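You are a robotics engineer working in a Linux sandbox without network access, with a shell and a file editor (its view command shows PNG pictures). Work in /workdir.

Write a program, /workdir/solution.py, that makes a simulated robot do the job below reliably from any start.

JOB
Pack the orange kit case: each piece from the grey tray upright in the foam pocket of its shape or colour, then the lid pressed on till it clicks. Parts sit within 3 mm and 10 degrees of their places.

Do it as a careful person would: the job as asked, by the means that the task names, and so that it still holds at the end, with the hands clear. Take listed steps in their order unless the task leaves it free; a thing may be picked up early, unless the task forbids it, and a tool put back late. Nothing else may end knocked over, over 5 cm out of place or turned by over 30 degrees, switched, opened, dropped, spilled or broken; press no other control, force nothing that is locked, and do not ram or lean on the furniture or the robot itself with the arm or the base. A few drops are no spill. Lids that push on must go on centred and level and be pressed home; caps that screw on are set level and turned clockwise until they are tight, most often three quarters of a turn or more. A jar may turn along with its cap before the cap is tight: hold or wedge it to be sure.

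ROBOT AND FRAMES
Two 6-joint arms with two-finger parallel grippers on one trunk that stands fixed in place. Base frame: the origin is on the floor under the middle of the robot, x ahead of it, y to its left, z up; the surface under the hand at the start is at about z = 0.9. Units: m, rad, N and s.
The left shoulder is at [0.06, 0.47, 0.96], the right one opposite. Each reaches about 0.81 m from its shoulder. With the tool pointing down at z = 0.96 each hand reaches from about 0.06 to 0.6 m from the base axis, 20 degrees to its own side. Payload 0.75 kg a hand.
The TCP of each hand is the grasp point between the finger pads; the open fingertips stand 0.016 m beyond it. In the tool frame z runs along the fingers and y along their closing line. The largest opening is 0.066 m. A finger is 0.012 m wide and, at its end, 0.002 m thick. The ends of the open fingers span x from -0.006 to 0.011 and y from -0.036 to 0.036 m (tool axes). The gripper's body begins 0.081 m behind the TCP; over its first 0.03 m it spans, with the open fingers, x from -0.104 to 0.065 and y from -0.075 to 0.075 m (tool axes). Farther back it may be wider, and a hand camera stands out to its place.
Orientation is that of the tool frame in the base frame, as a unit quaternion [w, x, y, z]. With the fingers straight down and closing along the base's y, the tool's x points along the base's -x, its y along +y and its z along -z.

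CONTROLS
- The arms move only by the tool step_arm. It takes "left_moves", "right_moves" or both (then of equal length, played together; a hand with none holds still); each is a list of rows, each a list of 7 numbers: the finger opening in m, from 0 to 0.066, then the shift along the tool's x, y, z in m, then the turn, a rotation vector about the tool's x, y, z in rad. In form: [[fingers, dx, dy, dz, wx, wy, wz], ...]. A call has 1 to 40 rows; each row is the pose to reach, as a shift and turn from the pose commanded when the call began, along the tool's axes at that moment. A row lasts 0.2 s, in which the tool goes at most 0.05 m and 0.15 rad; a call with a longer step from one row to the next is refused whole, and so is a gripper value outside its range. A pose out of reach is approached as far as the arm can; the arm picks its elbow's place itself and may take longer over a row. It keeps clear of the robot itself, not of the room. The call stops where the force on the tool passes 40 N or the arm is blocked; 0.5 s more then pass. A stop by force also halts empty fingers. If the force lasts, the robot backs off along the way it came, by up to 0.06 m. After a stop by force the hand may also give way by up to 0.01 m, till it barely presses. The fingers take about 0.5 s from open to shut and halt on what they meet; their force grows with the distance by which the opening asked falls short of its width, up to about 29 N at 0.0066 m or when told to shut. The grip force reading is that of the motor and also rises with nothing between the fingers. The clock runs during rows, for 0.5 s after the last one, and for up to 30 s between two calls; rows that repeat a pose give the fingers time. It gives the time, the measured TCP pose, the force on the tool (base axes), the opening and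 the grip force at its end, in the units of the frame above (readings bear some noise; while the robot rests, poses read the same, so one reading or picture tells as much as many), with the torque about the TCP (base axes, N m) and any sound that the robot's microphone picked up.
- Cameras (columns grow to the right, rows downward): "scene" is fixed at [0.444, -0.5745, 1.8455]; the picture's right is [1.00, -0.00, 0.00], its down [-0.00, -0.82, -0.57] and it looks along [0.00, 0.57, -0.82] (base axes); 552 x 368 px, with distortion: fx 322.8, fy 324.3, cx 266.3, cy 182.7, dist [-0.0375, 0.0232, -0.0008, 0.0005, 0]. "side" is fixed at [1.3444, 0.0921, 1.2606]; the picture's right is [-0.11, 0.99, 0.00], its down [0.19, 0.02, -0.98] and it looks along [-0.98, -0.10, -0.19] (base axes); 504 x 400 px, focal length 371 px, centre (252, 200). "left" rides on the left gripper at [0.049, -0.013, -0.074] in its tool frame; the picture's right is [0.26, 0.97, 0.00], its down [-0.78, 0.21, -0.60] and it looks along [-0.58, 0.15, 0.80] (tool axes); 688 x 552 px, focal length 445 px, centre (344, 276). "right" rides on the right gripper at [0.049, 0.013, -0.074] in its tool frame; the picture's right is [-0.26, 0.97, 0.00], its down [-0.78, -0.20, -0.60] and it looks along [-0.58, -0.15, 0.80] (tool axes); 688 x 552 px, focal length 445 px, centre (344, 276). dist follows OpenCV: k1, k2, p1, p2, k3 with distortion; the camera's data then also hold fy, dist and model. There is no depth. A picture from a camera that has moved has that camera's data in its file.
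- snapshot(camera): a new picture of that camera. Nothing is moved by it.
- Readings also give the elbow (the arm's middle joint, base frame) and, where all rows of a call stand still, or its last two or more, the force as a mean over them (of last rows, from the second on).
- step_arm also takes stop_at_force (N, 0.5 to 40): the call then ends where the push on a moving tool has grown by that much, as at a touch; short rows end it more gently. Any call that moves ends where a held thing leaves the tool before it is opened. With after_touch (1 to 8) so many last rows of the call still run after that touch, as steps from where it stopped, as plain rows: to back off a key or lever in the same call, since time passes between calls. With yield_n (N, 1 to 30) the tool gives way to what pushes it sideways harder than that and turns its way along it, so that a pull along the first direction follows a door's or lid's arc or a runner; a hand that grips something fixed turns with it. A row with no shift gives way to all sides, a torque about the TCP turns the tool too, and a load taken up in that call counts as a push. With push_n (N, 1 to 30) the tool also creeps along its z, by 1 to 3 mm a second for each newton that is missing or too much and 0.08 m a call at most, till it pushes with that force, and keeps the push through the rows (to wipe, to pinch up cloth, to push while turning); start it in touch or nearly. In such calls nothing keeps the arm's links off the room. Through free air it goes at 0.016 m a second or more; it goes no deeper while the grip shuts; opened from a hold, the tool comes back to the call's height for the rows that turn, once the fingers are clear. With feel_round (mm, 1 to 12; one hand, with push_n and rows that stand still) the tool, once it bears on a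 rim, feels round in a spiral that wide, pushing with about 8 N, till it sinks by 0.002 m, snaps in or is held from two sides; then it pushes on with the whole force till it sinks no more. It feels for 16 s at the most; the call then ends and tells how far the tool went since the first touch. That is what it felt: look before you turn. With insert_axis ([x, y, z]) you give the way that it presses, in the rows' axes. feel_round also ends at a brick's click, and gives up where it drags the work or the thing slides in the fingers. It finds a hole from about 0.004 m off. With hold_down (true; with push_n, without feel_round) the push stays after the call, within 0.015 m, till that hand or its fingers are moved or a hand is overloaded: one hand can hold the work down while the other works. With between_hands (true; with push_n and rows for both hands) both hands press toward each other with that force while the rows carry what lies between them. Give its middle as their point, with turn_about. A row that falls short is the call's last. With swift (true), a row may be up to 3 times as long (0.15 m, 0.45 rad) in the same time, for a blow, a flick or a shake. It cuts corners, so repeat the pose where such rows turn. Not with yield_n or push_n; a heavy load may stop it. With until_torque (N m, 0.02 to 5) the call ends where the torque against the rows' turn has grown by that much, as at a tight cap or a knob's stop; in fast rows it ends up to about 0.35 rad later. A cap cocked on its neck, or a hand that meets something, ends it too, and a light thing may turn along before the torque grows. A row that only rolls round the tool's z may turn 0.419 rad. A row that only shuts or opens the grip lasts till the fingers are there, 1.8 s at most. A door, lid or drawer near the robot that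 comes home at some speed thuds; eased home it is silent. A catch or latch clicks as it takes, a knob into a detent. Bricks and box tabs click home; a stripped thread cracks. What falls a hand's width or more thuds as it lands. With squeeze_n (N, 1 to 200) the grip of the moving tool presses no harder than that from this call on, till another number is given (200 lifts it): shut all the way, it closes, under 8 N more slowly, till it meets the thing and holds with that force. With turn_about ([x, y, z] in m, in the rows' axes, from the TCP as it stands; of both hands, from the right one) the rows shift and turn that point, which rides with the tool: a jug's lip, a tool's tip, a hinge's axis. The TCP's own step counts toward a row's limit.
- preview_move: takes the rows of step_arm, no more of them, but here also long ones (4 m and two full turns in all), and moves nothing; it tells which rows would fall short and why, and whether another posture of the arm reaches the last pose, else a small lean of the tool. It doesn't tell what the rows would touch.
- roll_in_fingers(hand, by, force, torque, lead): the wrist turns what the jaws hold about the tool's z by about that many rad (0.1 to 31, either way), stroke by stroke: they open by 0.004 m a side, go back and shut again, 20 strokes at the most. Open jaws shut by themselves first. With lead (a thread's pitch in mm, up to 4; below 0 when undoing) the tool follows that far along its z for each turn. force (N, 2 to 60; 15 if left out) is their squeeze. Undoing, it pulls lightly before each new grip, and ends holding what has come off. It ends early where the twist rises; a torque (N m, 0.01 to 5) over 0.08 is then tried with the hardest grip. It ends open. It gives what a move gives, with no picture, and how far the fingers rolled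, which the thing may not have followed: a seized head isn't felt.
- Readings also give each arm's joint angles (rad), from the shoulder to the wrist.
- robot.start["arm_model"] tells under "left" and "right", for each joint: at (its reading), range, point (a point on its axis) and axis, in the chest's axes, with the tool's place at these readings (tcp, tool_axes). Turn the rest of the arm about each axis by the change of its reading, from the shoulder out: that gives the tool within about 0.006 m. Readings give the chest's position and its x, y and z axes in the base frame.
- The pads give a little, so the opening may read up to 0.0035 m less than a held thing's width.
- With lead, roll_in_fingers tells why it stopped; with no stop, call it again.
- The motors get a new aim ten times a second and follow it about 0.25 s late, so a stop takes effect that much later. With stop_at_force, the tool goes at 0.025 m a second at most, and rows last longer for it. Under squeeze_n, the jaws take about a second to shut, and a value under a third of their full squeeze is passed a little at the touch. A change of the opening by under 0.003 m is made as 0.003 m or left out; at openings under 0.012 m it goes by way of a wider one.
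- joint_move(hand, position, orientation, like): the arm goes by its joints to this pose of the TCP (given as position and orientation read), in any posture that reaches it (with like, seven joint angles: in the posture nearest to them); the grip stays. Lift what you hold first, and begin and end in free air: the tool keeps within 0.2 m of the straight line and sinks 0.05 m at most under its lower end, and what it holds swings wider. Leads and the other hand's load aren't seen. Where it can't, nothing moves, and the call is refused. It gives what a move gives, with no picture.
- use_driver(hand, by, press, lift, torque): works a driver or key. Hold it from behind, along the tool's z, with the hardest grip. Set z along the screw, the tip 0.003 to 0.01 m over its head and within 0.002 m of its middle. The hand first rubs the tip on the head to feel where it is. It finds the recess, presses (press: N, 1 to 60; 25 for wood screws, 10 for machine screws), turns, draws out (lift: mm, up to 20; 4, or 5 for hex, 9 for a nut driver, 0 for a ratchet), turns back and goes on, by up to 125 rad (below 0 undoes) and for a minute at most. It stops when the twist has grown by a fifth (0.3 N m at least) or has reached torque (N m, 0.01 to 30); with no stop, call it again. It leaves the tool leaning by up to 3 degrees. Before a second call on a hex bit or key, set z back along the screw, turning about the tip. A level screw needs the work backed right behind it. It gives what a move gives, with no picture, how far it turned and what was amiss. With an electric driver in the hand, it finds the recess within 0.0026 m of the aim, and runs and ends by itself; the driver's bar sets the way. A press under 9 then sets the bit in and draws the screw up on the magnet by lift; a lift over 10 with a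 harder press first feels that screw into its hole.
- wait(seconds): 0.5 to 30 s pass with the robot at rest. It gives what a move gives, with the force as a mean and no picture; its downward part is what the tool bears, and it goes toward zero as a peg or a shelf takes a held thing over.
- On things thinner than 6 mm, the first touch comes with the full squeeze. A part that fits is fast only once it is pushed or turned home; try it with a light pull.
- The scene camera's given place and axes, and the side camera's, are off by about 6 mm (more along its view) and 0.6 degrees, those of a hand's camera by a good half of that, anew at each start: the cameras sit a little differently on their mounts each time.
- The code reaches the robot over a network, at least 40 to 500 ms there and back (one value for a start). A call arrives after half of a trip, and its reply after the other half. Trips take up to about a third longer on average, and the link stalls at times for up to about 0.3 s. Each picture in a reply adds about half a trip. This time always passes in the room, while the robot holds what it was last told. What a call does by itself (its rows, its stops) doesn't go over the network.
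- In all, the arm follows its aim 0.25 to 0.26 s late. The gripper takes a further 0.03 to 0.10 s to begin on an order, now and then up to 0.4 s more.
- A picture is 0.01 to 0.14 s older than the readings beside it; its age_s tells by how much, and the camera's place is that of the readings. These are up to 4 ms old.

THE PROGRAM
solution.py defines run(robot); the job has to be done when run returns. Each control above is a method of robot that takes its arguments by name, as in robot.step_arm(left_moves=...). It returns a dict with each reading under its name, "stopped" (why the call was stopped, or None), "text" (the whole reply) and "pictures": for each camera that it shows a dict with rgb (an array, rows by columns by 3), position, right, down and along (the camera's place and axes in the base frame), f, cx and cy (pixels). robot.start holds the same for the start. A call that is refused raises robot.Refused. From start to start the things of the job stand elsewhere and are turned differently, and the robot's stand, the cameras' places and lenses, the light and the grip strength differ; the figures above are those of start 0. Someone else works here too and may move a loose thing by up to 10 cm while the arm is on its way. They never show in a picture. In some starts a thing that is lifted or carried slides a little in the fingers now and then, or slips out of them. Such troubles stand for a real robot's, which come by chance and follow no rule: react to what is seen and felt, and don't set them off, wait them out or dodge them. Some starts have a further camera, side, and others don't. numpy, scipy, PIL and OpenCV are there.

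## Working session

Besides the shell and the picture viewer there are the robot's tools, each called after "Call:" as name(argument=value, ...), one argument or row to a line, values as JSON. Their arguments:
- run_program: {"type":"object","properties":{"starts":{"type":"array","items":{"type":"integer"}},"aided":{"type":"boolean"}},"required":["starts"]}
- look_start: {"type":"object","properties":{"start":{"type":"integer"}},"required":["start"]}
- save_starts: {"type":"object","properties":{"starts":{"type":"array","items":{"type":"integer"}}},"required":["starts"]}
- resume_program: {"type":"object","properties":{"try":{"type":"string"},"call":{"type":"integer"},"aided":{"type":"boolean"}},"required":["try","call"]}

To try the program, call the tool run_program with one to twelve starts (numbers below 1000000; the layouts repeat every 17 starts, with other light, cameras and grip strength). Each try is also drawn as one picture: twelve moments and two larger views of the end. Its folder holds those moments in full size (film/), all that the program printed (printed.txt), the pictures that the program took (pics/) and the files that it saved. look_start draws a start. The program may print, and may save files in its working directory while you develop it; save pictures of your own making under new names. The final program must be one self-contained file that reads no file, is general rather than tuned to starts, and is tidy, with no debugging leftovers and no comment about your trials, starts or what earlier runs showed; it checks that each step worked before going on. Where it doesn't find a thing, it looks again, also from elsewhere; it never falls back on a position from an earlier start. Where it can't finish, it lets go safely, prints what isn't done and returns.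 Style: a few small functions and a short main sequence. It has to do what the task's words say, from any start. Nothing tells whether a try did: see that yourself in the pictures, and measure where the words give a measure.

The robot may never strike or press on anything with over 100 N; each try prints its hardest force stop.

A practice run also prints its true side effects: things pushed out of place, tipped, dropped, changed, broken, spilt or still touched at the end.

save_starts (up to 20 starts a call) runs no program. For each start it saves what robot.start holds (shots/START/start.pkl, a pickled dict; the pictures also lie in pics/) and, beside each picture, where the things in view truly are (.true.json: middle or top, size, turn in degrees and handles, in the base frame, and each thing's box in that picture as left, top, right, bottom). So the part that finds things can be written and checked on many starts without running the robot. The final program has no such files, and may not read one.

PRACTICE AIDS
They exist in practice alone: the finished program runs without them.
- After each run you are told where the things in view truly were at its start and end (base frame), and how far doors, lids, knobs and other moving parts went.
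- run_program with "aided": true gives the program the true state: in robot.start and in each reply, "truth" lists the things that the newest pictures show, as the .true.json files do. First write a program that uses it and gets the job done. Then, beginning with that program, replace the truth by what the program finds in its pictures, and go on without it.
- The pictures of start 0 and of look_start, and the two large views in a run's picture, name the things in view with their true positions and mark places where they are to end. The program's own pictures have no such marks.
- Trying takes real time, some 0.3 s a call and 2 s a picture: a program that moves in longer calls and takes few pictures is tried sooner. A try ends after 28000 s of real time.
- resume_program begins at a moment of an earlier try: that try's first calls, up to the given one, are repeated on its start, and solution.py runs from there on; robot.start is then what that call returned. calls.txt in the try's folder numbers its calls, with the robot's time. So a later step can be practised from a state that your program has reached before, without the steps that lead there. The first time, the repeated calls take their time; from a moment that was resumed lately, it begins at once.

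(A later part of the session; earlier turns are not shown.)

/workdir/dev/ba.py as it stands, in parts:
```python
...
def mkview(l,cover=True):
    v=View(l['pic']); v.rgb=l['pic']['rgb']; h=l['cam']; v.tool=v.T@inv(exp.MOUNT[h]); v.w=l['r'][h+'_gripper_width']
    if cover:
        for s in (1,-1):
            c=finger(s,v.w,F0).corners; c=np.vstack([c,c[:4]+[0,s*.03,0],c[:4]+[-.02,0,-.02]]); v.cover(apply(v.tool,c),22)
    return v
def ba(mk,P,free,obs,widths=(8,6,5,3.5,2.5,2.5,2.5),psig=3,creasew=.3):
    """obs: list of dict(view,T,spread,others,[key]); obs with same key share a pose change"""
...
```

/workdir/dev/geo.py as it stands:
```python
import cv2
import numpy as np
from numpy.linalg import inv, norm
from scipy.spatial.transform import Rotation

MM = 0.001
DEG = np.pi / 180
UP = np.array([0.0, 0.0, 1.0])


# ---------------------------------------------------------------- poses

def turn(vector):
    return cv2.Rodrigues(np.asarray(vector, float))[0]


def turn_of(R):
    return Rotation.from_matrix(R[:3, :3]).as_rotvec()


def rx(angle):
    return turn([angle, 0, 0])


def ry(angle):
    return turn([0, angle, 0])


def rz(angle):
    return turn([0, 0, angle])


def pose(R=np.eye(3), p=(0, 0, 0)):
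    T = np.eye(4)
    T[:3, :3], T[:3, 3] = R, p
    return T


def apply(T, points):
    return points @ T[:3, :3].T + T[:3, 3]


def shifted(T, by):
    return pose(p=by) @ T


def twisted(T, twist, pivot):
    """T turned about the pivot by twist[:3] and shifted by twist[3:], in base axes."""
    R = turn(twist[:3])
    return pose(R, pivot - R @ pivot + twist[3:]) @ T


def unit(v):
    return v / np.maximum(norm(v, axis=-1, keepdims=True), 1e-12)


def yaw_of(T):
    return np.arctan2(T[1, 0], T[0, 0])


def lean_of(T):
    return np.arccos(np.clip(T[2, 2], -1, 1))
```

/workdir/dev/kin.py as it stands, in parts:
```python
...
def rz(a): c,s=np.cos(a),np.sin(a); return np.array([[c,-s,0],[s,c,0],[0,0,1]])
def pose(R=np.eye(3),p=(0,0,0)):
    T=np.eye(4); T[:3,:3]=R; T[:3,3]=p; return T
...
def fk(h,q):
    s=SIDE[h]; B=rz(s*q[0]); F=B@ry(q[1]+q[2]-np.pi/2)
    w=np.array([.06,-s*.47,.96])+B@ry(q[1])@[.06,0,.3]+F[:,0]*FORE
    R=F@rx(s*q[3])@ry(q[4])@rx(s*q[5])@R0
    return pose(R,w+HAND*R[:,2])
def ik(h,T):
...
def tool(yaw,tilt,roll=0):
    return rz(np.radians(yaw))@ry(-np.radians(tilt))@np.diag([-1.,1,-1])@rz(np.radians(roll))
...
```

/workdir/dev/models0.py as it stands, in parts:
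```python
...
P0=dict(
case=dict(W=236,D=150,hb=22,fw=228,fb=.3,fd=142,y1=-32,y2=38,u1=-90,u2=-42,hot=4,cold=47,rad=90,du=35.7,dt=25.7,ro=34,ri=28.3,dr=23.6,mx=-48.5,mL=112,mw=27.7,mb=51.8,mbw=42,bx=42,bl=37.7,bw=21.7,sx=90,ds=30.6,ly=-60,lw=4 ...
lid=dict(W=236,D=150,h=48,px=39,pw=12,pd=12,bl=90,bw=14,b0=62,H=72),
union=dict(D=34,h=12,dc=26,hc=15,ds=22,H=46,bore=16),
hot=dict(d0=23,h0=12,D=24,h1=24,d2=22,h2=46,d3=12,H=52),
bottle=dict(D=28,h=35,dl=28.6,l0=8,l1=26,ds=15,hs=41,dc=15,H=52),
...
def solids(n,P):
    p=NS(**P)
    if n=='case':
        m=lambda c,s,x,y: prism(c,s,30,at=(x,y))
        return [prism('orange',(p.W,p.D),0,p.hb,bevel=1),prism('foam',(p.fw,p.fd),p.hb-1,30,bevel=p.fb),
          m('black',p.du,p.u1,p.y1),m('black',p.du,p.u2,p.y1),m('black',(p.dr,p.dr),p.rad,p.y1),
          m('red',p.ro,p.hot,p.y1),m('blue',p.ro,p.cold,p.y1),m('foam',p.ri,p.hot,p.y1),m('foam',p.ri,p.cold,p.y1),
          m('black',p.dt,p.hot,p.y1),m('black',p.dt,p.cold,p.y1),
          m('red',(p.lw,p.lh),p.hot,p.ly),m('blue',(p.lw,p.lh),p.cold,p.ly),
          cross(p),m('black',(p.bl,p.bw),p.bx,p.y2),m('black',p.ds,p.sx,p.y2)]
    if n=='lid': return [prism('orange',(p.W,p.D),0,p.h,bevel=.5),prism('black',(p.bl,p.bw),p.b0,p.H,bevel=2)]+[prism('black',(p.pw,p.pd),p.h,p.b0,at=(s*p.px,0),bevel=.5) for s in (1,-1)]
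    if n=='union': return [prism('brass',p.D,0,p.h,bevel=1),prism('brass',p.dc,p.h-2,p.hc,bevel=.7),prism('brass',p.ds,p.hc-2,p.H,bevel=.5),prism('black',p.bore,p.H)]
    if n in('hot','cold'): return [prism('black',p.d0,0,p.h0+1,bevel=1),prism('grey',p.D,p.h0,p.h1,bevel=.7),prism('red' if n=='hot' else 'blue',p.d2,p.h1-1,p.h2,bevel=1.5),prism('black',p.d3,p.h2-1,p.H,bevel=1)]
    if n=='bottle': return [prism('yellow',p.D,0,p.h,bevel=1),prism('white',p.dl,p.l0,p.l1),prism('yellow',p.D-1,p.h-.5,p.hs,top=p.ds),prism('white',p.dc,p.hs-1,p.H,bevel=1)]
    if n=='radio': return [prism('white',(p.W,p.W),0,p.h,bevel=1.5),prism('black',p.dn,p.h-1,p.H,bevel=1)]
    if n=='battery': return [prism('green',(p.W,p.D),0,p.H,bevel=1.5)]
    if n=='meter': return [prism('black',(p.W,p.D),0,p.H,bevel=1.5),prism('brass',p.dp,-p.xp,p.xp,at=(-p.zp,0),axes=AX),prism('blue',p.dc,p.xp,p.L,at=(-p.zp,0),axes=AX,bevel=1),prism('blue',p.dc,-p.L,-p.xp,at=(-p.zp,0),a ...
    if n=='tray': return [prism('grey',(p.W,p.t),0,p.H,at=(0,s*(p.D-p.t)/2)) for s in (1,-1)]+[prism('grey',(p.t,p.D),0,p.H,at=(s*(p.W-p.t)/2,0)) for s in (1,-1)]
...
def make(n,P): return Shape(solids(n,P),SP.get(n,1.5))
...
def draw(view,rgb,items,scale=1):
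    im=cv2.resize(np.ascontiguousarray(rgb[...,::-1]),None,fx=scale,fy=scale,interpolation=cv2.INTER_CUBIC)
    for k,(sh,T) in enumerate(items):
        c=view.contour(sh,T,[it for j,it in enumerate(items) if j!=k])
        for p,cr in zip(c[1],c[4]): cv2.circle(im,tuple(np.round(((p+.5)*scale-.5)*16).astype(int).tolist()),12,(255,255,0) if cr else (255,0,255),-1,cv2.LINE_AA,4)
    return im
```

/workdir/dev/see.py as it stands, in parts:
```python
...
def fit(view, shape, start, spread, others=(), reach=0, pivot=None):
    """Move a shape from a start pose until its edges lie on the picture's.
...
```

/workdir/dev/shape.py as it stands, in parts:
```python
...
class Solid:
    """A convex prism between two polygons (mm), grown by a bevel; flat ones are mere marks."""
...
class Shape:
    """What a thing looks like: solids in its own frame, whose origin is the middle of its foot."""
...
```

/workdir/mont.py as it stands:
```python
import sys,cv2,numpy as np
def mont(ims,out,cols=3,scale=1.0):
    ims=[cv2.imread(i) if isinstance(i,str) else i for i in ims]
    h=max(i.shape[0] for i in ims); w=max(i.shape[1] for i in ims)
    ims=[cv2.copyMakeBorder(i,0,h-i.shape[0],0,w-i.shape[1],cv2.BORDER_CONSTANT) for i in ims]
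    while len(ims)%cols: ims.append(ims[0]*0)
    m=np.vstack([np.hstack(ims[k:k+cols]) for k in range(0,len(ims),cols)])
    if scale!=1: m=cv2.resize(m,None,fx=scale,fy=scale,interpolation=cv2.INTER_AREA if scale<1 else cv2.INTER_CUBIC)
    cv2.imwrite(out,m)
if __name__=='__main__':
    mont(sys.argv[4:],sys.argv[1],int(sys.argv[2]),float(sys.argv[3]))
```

View /workdir/v/a.png

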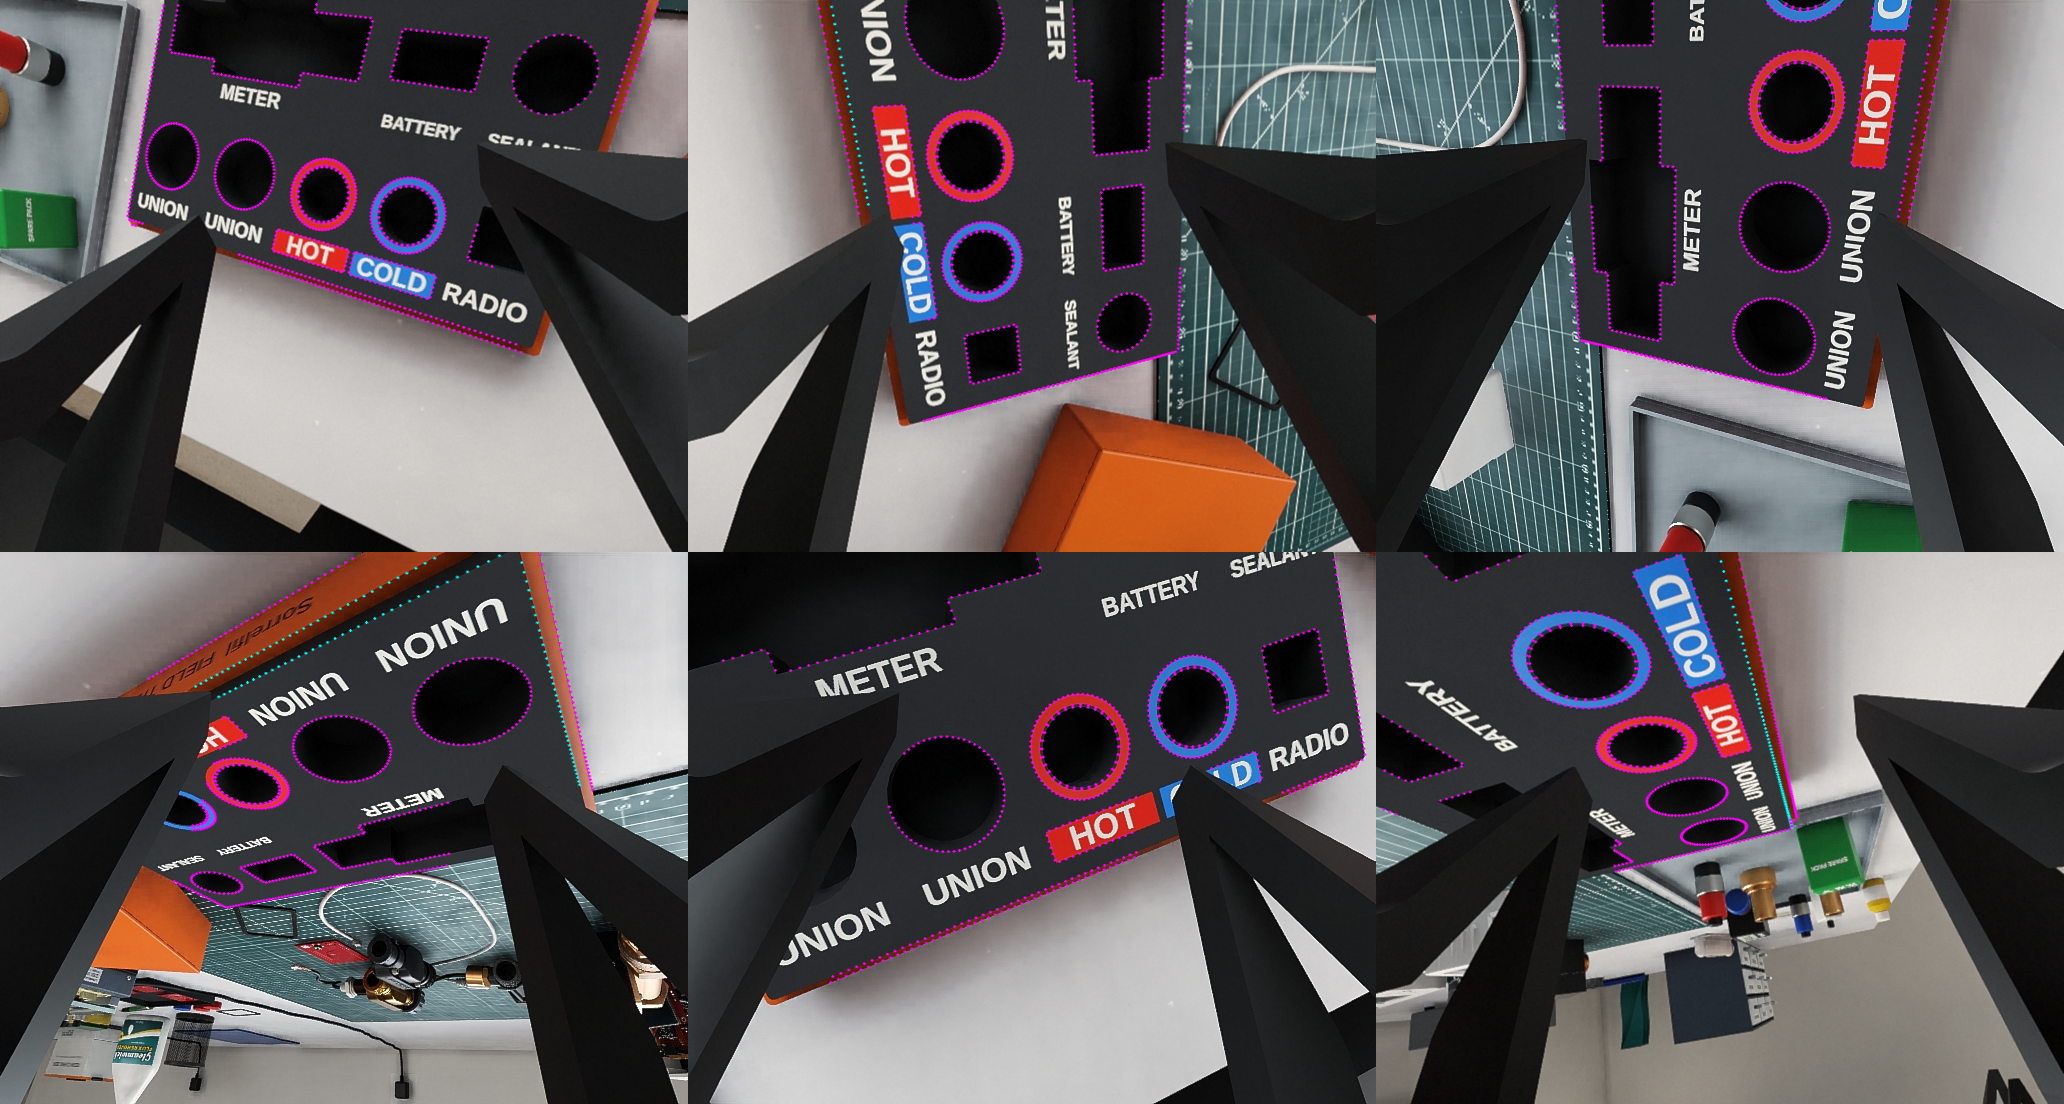

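```bash
cd /workdir/dev; python3 - <<'EOF'
s=open('models0.py').read()
import re
s=re.sub(r"case=dict\(.*\),\n","case=dict(W=236,D=150,hb=24,fw=228,fb=.4,fd=142,y1=-30,y2=38,u1=-90,u2=-42,hot=4,cold=47,rad=90,du=35.8,dt=27.7,ro=34.2,ri=26,dr=23.9,mx=-48,mL=111.9,mw=27.9,mb=51.9,mbw=41.9,bx=42,bl=37.9,bw=21.9,sx=90,ds=30.8,ly=-58,lw=40.2,lh=11.2),\n",s)
s=s.replace("m('foam',p.ri,p.hot,p.y1),m('foam',p.ri,p.cold,p.y1),","").replace("m('black',p.dt,p.hot,p.y1),m('black',p.dt,p.cold,p.y1),","m('foam',p.dt,p.hot,p.y1),m('foam',p.dt,p.cold,p.y1),")
open('models0.py','w').write(s)
EOF
cat > t6.py <<'EOF'
from ba import *
import kin
L=pickle.load(open('../runs/005_start0/log.pkl','rb'))
LL,Cs=pickle.load(open('case_ba.pkl','rb'))
case=make('case',P0['case']); CT=pose(rz(-90*DEG),[.515,.02,.9])
out=[]
for l in LL+[l for l in L if l['tag']=='case']:
    v=mkview(l); T,q,n=fit(v,case,CT,[.04]*3+[.005]*3,reach=48,pivot=v.T[:3,3]);T,q,n=fit(v,case,T,[.04]*3+[.01]*3,pivot=v.T[:3,3])
    C=CT@inv(T)@v.T; h=l['cam']; qq=kin.ik(h,v.tool); tt=C@inv(exp.MOUNT[h])
    print(h[0],round(q,2),np.round(qq/DEG).astype(int),turn_of(C@inv(v.T))/DEG,(tt[:3,3]-v.tool[:3,3])/MM)
    out.append((h,qq,v.T,C))
pickle.dump(out,open('kin0.pkl','wb'))
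EOF
python3 t6.py | sed 's/  */ /g'
```

```text
r 0.71 [ 48 23 67 -2 52 163] [ 0.2 -0.7 -1.1] [-3.4 1.8 5. ]
r 0.76 [ 46 23 69 -1 50 -159] [ 0.2 -0.4 -1. ] [-2.8 0.5 4.5]
r 0.76 [ 49 38 45 -2 69 124] [ 0.1 -0.8 -1.3] [-2.7 2.7 4.7]
r 0.68 [ 46 36 51 0 65 -119] [ 0.1 -0.5 -1.1] [-2.5 0.2 4.2]
r 0.75 [ 42 20 91 5 27 -171] [ 0.2 -0.4 -0.7] [-3.8 0.7 4.5]
r 0.81 [ 59 26 77 -43 45 -134] [ 0.8 -0.7 -0.3] [-5.8 3.2 5.3]
r 0.72 [ 35 26 78 41 41 137] [-0.4 0.1 -1. ] [-2.1 -1.2 2.6]
l 0.78 [45 47 25 0 95 0] [ 2.1 -0.1 0.7] [ 1.2 1.2 -2.2]
l 0.81 [ 42 17 78 3 47 -164] [ 2.7 0.6 -0.2] [ 1.4 3.2 -5.9]
l 0.74 [ 45 17 77 0 48 159] [2.8 0.1 0.1] [ 3.3 3.8 -4.8]
l 0.72 [ 43 27 64 1 61 -123] [ 2.6 0.6 -0.1] [ 0.1 3.3 -4.7]
l 0.75 [ 46 29 60 -1 62 121] [ 2.9 -0.1 0.3] [ 5. 3.3 -2.7]
l 0.76 [ 43 38 42 1 81 -82] [2.2 0.4 0.3] [-0.4 2.9 -3.4]
l 0.81 [46 43 32 0 86 81] [ 2.6 -0.3 0.8] [ 4.8 2.6 -1.9]
l 0.8 [ 49 32 73 -6 34 173] [ 2.8 0.1 -0.1] [ 2.9 2.8 -4.9]
l 0.76 [45 21 78 0 58 0] [ 2.2 -0.1 -0.3] [ 2.2 0.1 -2.1]
l 0.77 [45 20 79 1 58 0] [ 2.2 -0. -0.3] [ 2.2 -0.2 -2.2]
l 0.82 [46 28 71 0 49 1] [ 2.1 -0.1 -0.3] [ 1.5 -0.8 -3.1]
l 0.8 [46 27 73 -1 47 2] [ 2.1 -0.1 -0.4] [ 1.6 -0.8 -3. ]
l 0.8 [46 30 71 -2 36 3] [ 2. -0.1 -0.4] [ 1.1 -2.1 -3.6]
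l 0.83 [47 29 74 -3 35 4] [ 2. -0.1 -0.5] [ 0.9 -1.7 -3.7]
l 0.82 [ 54 29 69 -31 65 63] [ 2.1 -1.2 0.5] [5.5 0.4 2. ]
l 0.83 [ 55 28 72 -32 63 64] [ 2.1 -1.2 0.5] [5.6 0.1 1.9]
l 0.79 [ 36 29 69 31 65 -63] [ 2.1 0.6 -1.2] [-2.2 0.2 -4.2]
l 0.79 [ 36 29 71 31 62 -65] [ 2. 0.6 -1.2] [-2.6 -0. -4.4]
l 0.81 [ 45 28 70 0 49 -164] [ 2.8 0.2 -0.2] [ 1.4 4.3 -4.9]
l 0.81 [ 46 28 71 -1 47 -164] [ 2.8 0.1 -0.2] [ 1.6 3.9 -5. ]
l 0.79 [ 46 28 69 -1 50 166] [2.8 0.2 0. ] [ 3.1 4.1 -4.4]
l 0.75 [ 46 28 68 0 51 166] [2.8 0.1 0. ] [ 3.1 4. -4.3]
l 0.82 [47 24 71 0 77 3] [ 2.3 -0.3 -0. ] [ 2.8 1. -0.8]
l 0.8 [47 23 74 0 74 3] [ 2.3 -0.3 -0. ] [ 2.8 1.2 -1.2]
r 0.76 [48 27 69 -2 61 3] [ 0.3 -0.8 -1. ] [-4.4 1.8 4.3]
r 0.76 [49 27 69 -1 63 4] [ 0.3 -0.8 -1.1] [-4.2 1.7 3.9]
r 0.79 [49 36 59 -2 53 4] [ 0.5 -0.6 -0.9] [-5.2 1.7 3.9]
r 0.78 [49 36 60 -5 52 6] [ 0.6 -0.6 -0.8] [-5.4 1.8 3.9]
r 0.79 [49 39 58 -4 41 6] [ 0.6 -0.4 -0.6] [-6.5 1.5 3.5]
r 0.79 [49 39 57 -4 43 6] [ 0.6 -0.4 -0.6] [-6.2 1.7 3.4]
r 0.7 [ 57 39 55 -30 71 62] [ 0.8 -1.4 -0.6] [-5.3 5.1 4.6]
r 0.71 [ 57 38 54 -30 71 61] [ 0.8 -1.4 -0.6] [-5.5 4.9 4.3]
r 0.83 [ 39 36 59 28 67 -57] [-0.4 -0.1 -1.2] [-2.8 -1.3 1.8]
r 0.77 [ 39 36 56 29 69 -57] [-0.4 -0.1 -1.2] [-2.6 -0.9 1.8]
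r 0.73 [ 49 35 59 -3 54 170] [ 0.1 -0.7 -1.1] [-2.6 1.9 4.8]
r 0.73 [ 49 35 57 -3 54 170] [ 0.2 -0.7 -1.1] [-2.8 1.8 5. ]
r 0.77 [ 49 36 56 -3 55 -160] [ 0.1 -0.7 -1.1] [-3. 1.2 4.5]
r 0.78 [ 48 34 60 -1 53 -162] [ 0.1 -0.7 -1. ] [-2.6 0.9 4.6]
r 0.72 [51 31 61 -1 81 6] [ 0. -1.1 -1.3] [-3.4 2.2 4.3]
r 0.74 [51 31 59 -1 82 5] [ 0.1 -1. -1.3] [-3.1 2.1 4.3]
```

```bash
cd /workdir/dev; cat > t7.py <<'EOF'
from geo import *
import kin,exp,pickle
from scipy.optimize import least_squares
np.set_printoptions(precision=2,suppress=True,linewidth=170)
out=pickle.load(open('kin0.pkl','rb'))
def grav(h,q):
    # gravity torque per joint of point masses
    def pe(q):
        T=kin.fk(h,q); w=T[:3,3]-.2*T[:3,2]; el=.96+(ry(q[1])@[.06,0,.3])[2]
        return 9.8*(.8*el*.7+.9*(.4*el+.6*w[2])+.75*(T[:3,3]-.12*T[:3,2]-.02*T[:3,0])[2])
    return np.array([-(pe(q+1e-4*e)-pe(q))/1e-4 for e in np.eye(6)])
for h in ('left','right'):
    D=[o for o in out if o[0]==h]; G=[grav(h,o[1]) for o in D]
    for name,mask in [('offs+mount',[1]*6+[1]*6+[0]*6+[0]*6),('+base',[1]*12+[1]*6+[0]*6),('+flex',[1]*12+[0]*6+[1]*6),('all',[1]*24)]:
        sig=np.array([.03]*6+[.005]*3+[.003]*3+[.005]*3+[.002]*3+[.01,.01,.01,.03,.03,.1])*np.array(mask)
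        def err(x):
            x=x*sig; r=[]
            for (h_,q,Cr,C),g in zip(D,G):
                P=twisted(kin.fk(h,q+x[:6]+x[18:]*g),x[12:18],np.array([.5,0,.9]))@exp.MOUNT[h]@pose(turn(x[6:9]),x[9:12])
                r.append(np.r_[turn_of(P@inv(C))/DEG,(P-C)[:3,3]/MM])
            return np.array(r)
        o=least_squares(lambda x:np.r_[(err(x)/[.1,.1,.1,.3,.3,.3]).ravel(),x],np.zeros(24))
        x=o.x*sig; print(h,name,'rms',err(o.x).std(0),'off',x[:6]/DEG,'mnt',x[6:9]/DEG,x[9:12]/MM,'base',x[12:15]/DEG,x[15:18]/MM,'flex',x[18:]/DEG)
EOF
python3 t7.py | sed 's/  */ /g'
```

```text
left offs+mount rms [0.07 0.07 0.14 0.49 0.67 0.47] off [ 0.25 1.26 -1.83 -1.89 2.32 0.34] mnt [-0.28 -0.19 -0.13] [-2.09 0.92 0.31] base [0. 0. 0.] [0. 0. 0.] flex [0. 0. 0. 0. 0. 0.]
left +base rms [0.05 0.07 0.04 0.25 0.21 0.18] off [ 0.3 0.37 -0.37 -1.94 1.76 0.53] mnt [-0.3 -0.19 -0.14] [-2.06 0.5 0.56] base [ 0.06 0.02 -0.11] [ 2.88 -2.42 0.34] flex [0. 0. 0. 0. 0. 0.]
left +flex rms [0.1 0.08 0.13 0.47 0.67 0.22] off [ 0.25 1.81 -2.26 -1.89 2.27 0.34] mnt [-0.24 -0.18 -0.13] [-2.06 1.15 -0.14] base [ 0. -0. -0.] [0. 0. 0.] flex [-0. -0.06 0.1 -0.5 0.01 2.42]
left all rms [0.05 0.06 0.03 0.24 0.21 0.17] off [ 0.3 0.52 -0.34 -1.94 1.74 0.53] mnt [-0.29 -0.19 -0.14] [-2.05 0.55 0.45] base [ 0.1 0.06 -0.11] [ 2.65 -2.18 -0.03] flex [ 0. -0.02 -0.02 -0.14 0.01 0.96]
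right offs+mount rms [0.11 0.08 0.08 0.32 0.23 0.37] off [ 0.68 -0.12 0.37 -1.33 -0.77 2.01] mnt [-0.06 0.13 0.16] [ 0.52 1.69 -4.6 ] base [0. 0. 0.] [0. 0. 0.] flex [0. 0. 0. 0. 0. 0.]
right +base rms [0.03 0.05 0.03 0.22 0.13 0.18] off [ 0.47 0.16 0.04 -0.93 -0.61 1.63] mnt [-0.07 0.13 0.15] [ 0.51 1.68 -4.5 ] base [-0.05 -0.28 -0.14] [-0.93 0.01 1.28] flex [0. 0. 0. 0. 0. 0.]
right +flex rms [0.1 0.09 0.08 0.31 0.24 0.33] off [ 0.68 -0.38 0.71 -1.32 -0.71 2.01] mnt [-0.04 0.13 0.16] [ 0.51 1.75 -4.74] base [-0. -0. 0.] [-0. -0. 0.] flex [-0. 0.03 -0.09 -0.17 -0.27 -0.14]
right all rms [0.02 0.05 0.02 0.22 0.12 0.16] off [ 0.47 0. 0.64 -0.93 -0.59 1.63] mnt [-0.05 0.13 0.15] [ 0.49 1.77 -4.77] base [-0.11 -0.22 -0.14] [-0.9 0.02 0.15] flex [ 0. 0.01 -0.15 -0.19 -0.08 0.21]
```

```bash
cd /workdir/dev; cat > t8.py <<'EOF'
from ba import *
import kin
L=pickle.load(open('../runs/005_start0/log.pkl','rb'))
def fing(F,w):
    p=NS(**F); out=[]
    for side in (1,-1):
        def sec(z,x0,x1,t,y0):
            y=sorted([side*(w/2/MM+y0),side*(w/2/MM+y0+t)])
            return np.array([[x1,y[1],z],[x0,y[1],z],[x0,y[0],z],[x1,y[0],z]])
        out.append(Solid('black',sec(-50,p.b0,p.b1,p.tb,p.yb),sec(p.z,p.a0,p.a1,p.ta,p.y0)))
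    return Shape(out,2)
F=dict(z=16,a0=-1.5,a1=8,ta=2,b0=-20,b1=30,tb=22,y0=0,yb=0)
obs=[]
for s in range(17):
    r=pickle.load(open(f'../shots/{s}/start.pkl','rb'))
    for h in ('left','right'):
        v=mkview(dict(pic=r['pictures'][h],cam=h,r=r),False)
        T,q,n=fit(v,fing(F,.066),v.tool,[.005]*3+[.002]*3,reach=32,pivot=v.T[:3,3])
        obs.append(dict(view=v,T=T,spread=[.005]*3+[.002]*3,arg=.066,key=(s,h),h=h))
        v.blurred.pop(4)
T0=inv(obs[0]['view'].tool)@obs[0]['T']
for l in L[:3]:
    v=mkview(l,False); v.T=obs[0]['view'].T; v.tool=obs[0]['view'].tool; obs.append(dict(view=v,T=obs[0]['T'],spread=[.005]*3+[.002]*3,arg=v.w,key=(0,'left'),h='left')); print(v.w)
for it in range(3):
    F=ba(fing,F,list(F),obs,(12,12,8,5,3.5),creasew=0.0,psig=5)
    D=np.array([np.r_[turn_of(inv(o['view'].tool)@o['T'])/DEG,(inv(o['view'].tool)@o['T'])[:3,3]/MM] for o in obs]); print(D[:34].mean(0),D[:34].std(0))
    for o in obs[:34]: o['T']=fit(o['view'],fing(F,.066),o['view'].tool,[.005]*3+[.002]*3,reach=32,pivot=o['view'].T[:3,3])[0]
    for o in obs[34:]: o['T']=obs[0]['T']
for o in obs[:2]: print(((inv(exp.MOUNT[o['h']])@inv(o['T'])@o['view'].T)[:3,3])/MM)
mont([draw(o['view'],o['view'].rgb,[(fing(F,o['arg']),o['T'])]) for o in [obs[i] for i in (1,2,11,34,35,36)]],'../v/a.png',3,.8)
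EOF
time python3 t8.py
```

```text
0.066
0.03
0.0
med res 0.50 q [29 42 39 49 41 45 43 36 42 44 49 47 36 48 27 23 41 46 36 40 37 52 40 36 42 44 36 47 43 42 53 48 30 45 26 33 17]
z=19.36(±0.26), a0=-2.06(±0.37), a1=7.74(±0.36), ta=1.55(±0.14), b0=-13.84(±0.40), b1=24.71(±0.35), tb=25.14(±0.14), y0=0.38(±0.09), yb=-1.34(±0.11)
[-0.1 -0.  -0.   0.1  0.5 -1.8] [0.3 0.2 0.6 1.9 1.6 1.6]Traceback (most recent call last):
  File "/workdir/dev/t8.py", line 27, in <module>
    for o in obs[:34]: o['T']=fit(o['view'],fing(F,.066),o['view'].tool,[.005]*3+[.002]*3,reach=32,pivot=o['view'].T[:3,3])[0]
                              ~~~^^^^^^^^^^^^^^^^^^^^^^^^^^^^^^^^^^^^^^^^^^^^^^^^^^^^^^^^^^^^^^^^^^^^^^^^^^^^^^^^^^^^^^^^^^
  File "/workdir/dev/see.py", line 143, in fit
    offset, sure = normals @ best_shift(view, contour, width, scale)[0], np.full(len(points), 0.5)
                             ~~~~~~~~~~^^^^^^^^^^^^^^^^^^^^^^^^^^^^^
  File "/workdir/dev/see.py", line 111, in best_shift
    score = np.where(view.is_free(at), edge_score(*view.edge_strength(at, normals, colour, crease, scale)), 0.2).mean(0)
                                                   ~~~~~~~~~~~~~~~~~~^^^^^^^^^^^^^^^^^^^^^^^^^^^^^^^^^^^^
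  File "/workdir/dev/see.py", line 89, in edge_strength
    image, across = self.blurred[scale], normals[:, None] * scale
                    ~~~~~~~~~~~~^^^^^^^
KeyError: 4

real	0m8.365s
user	0m7.769s
sys	0m1.481s
```

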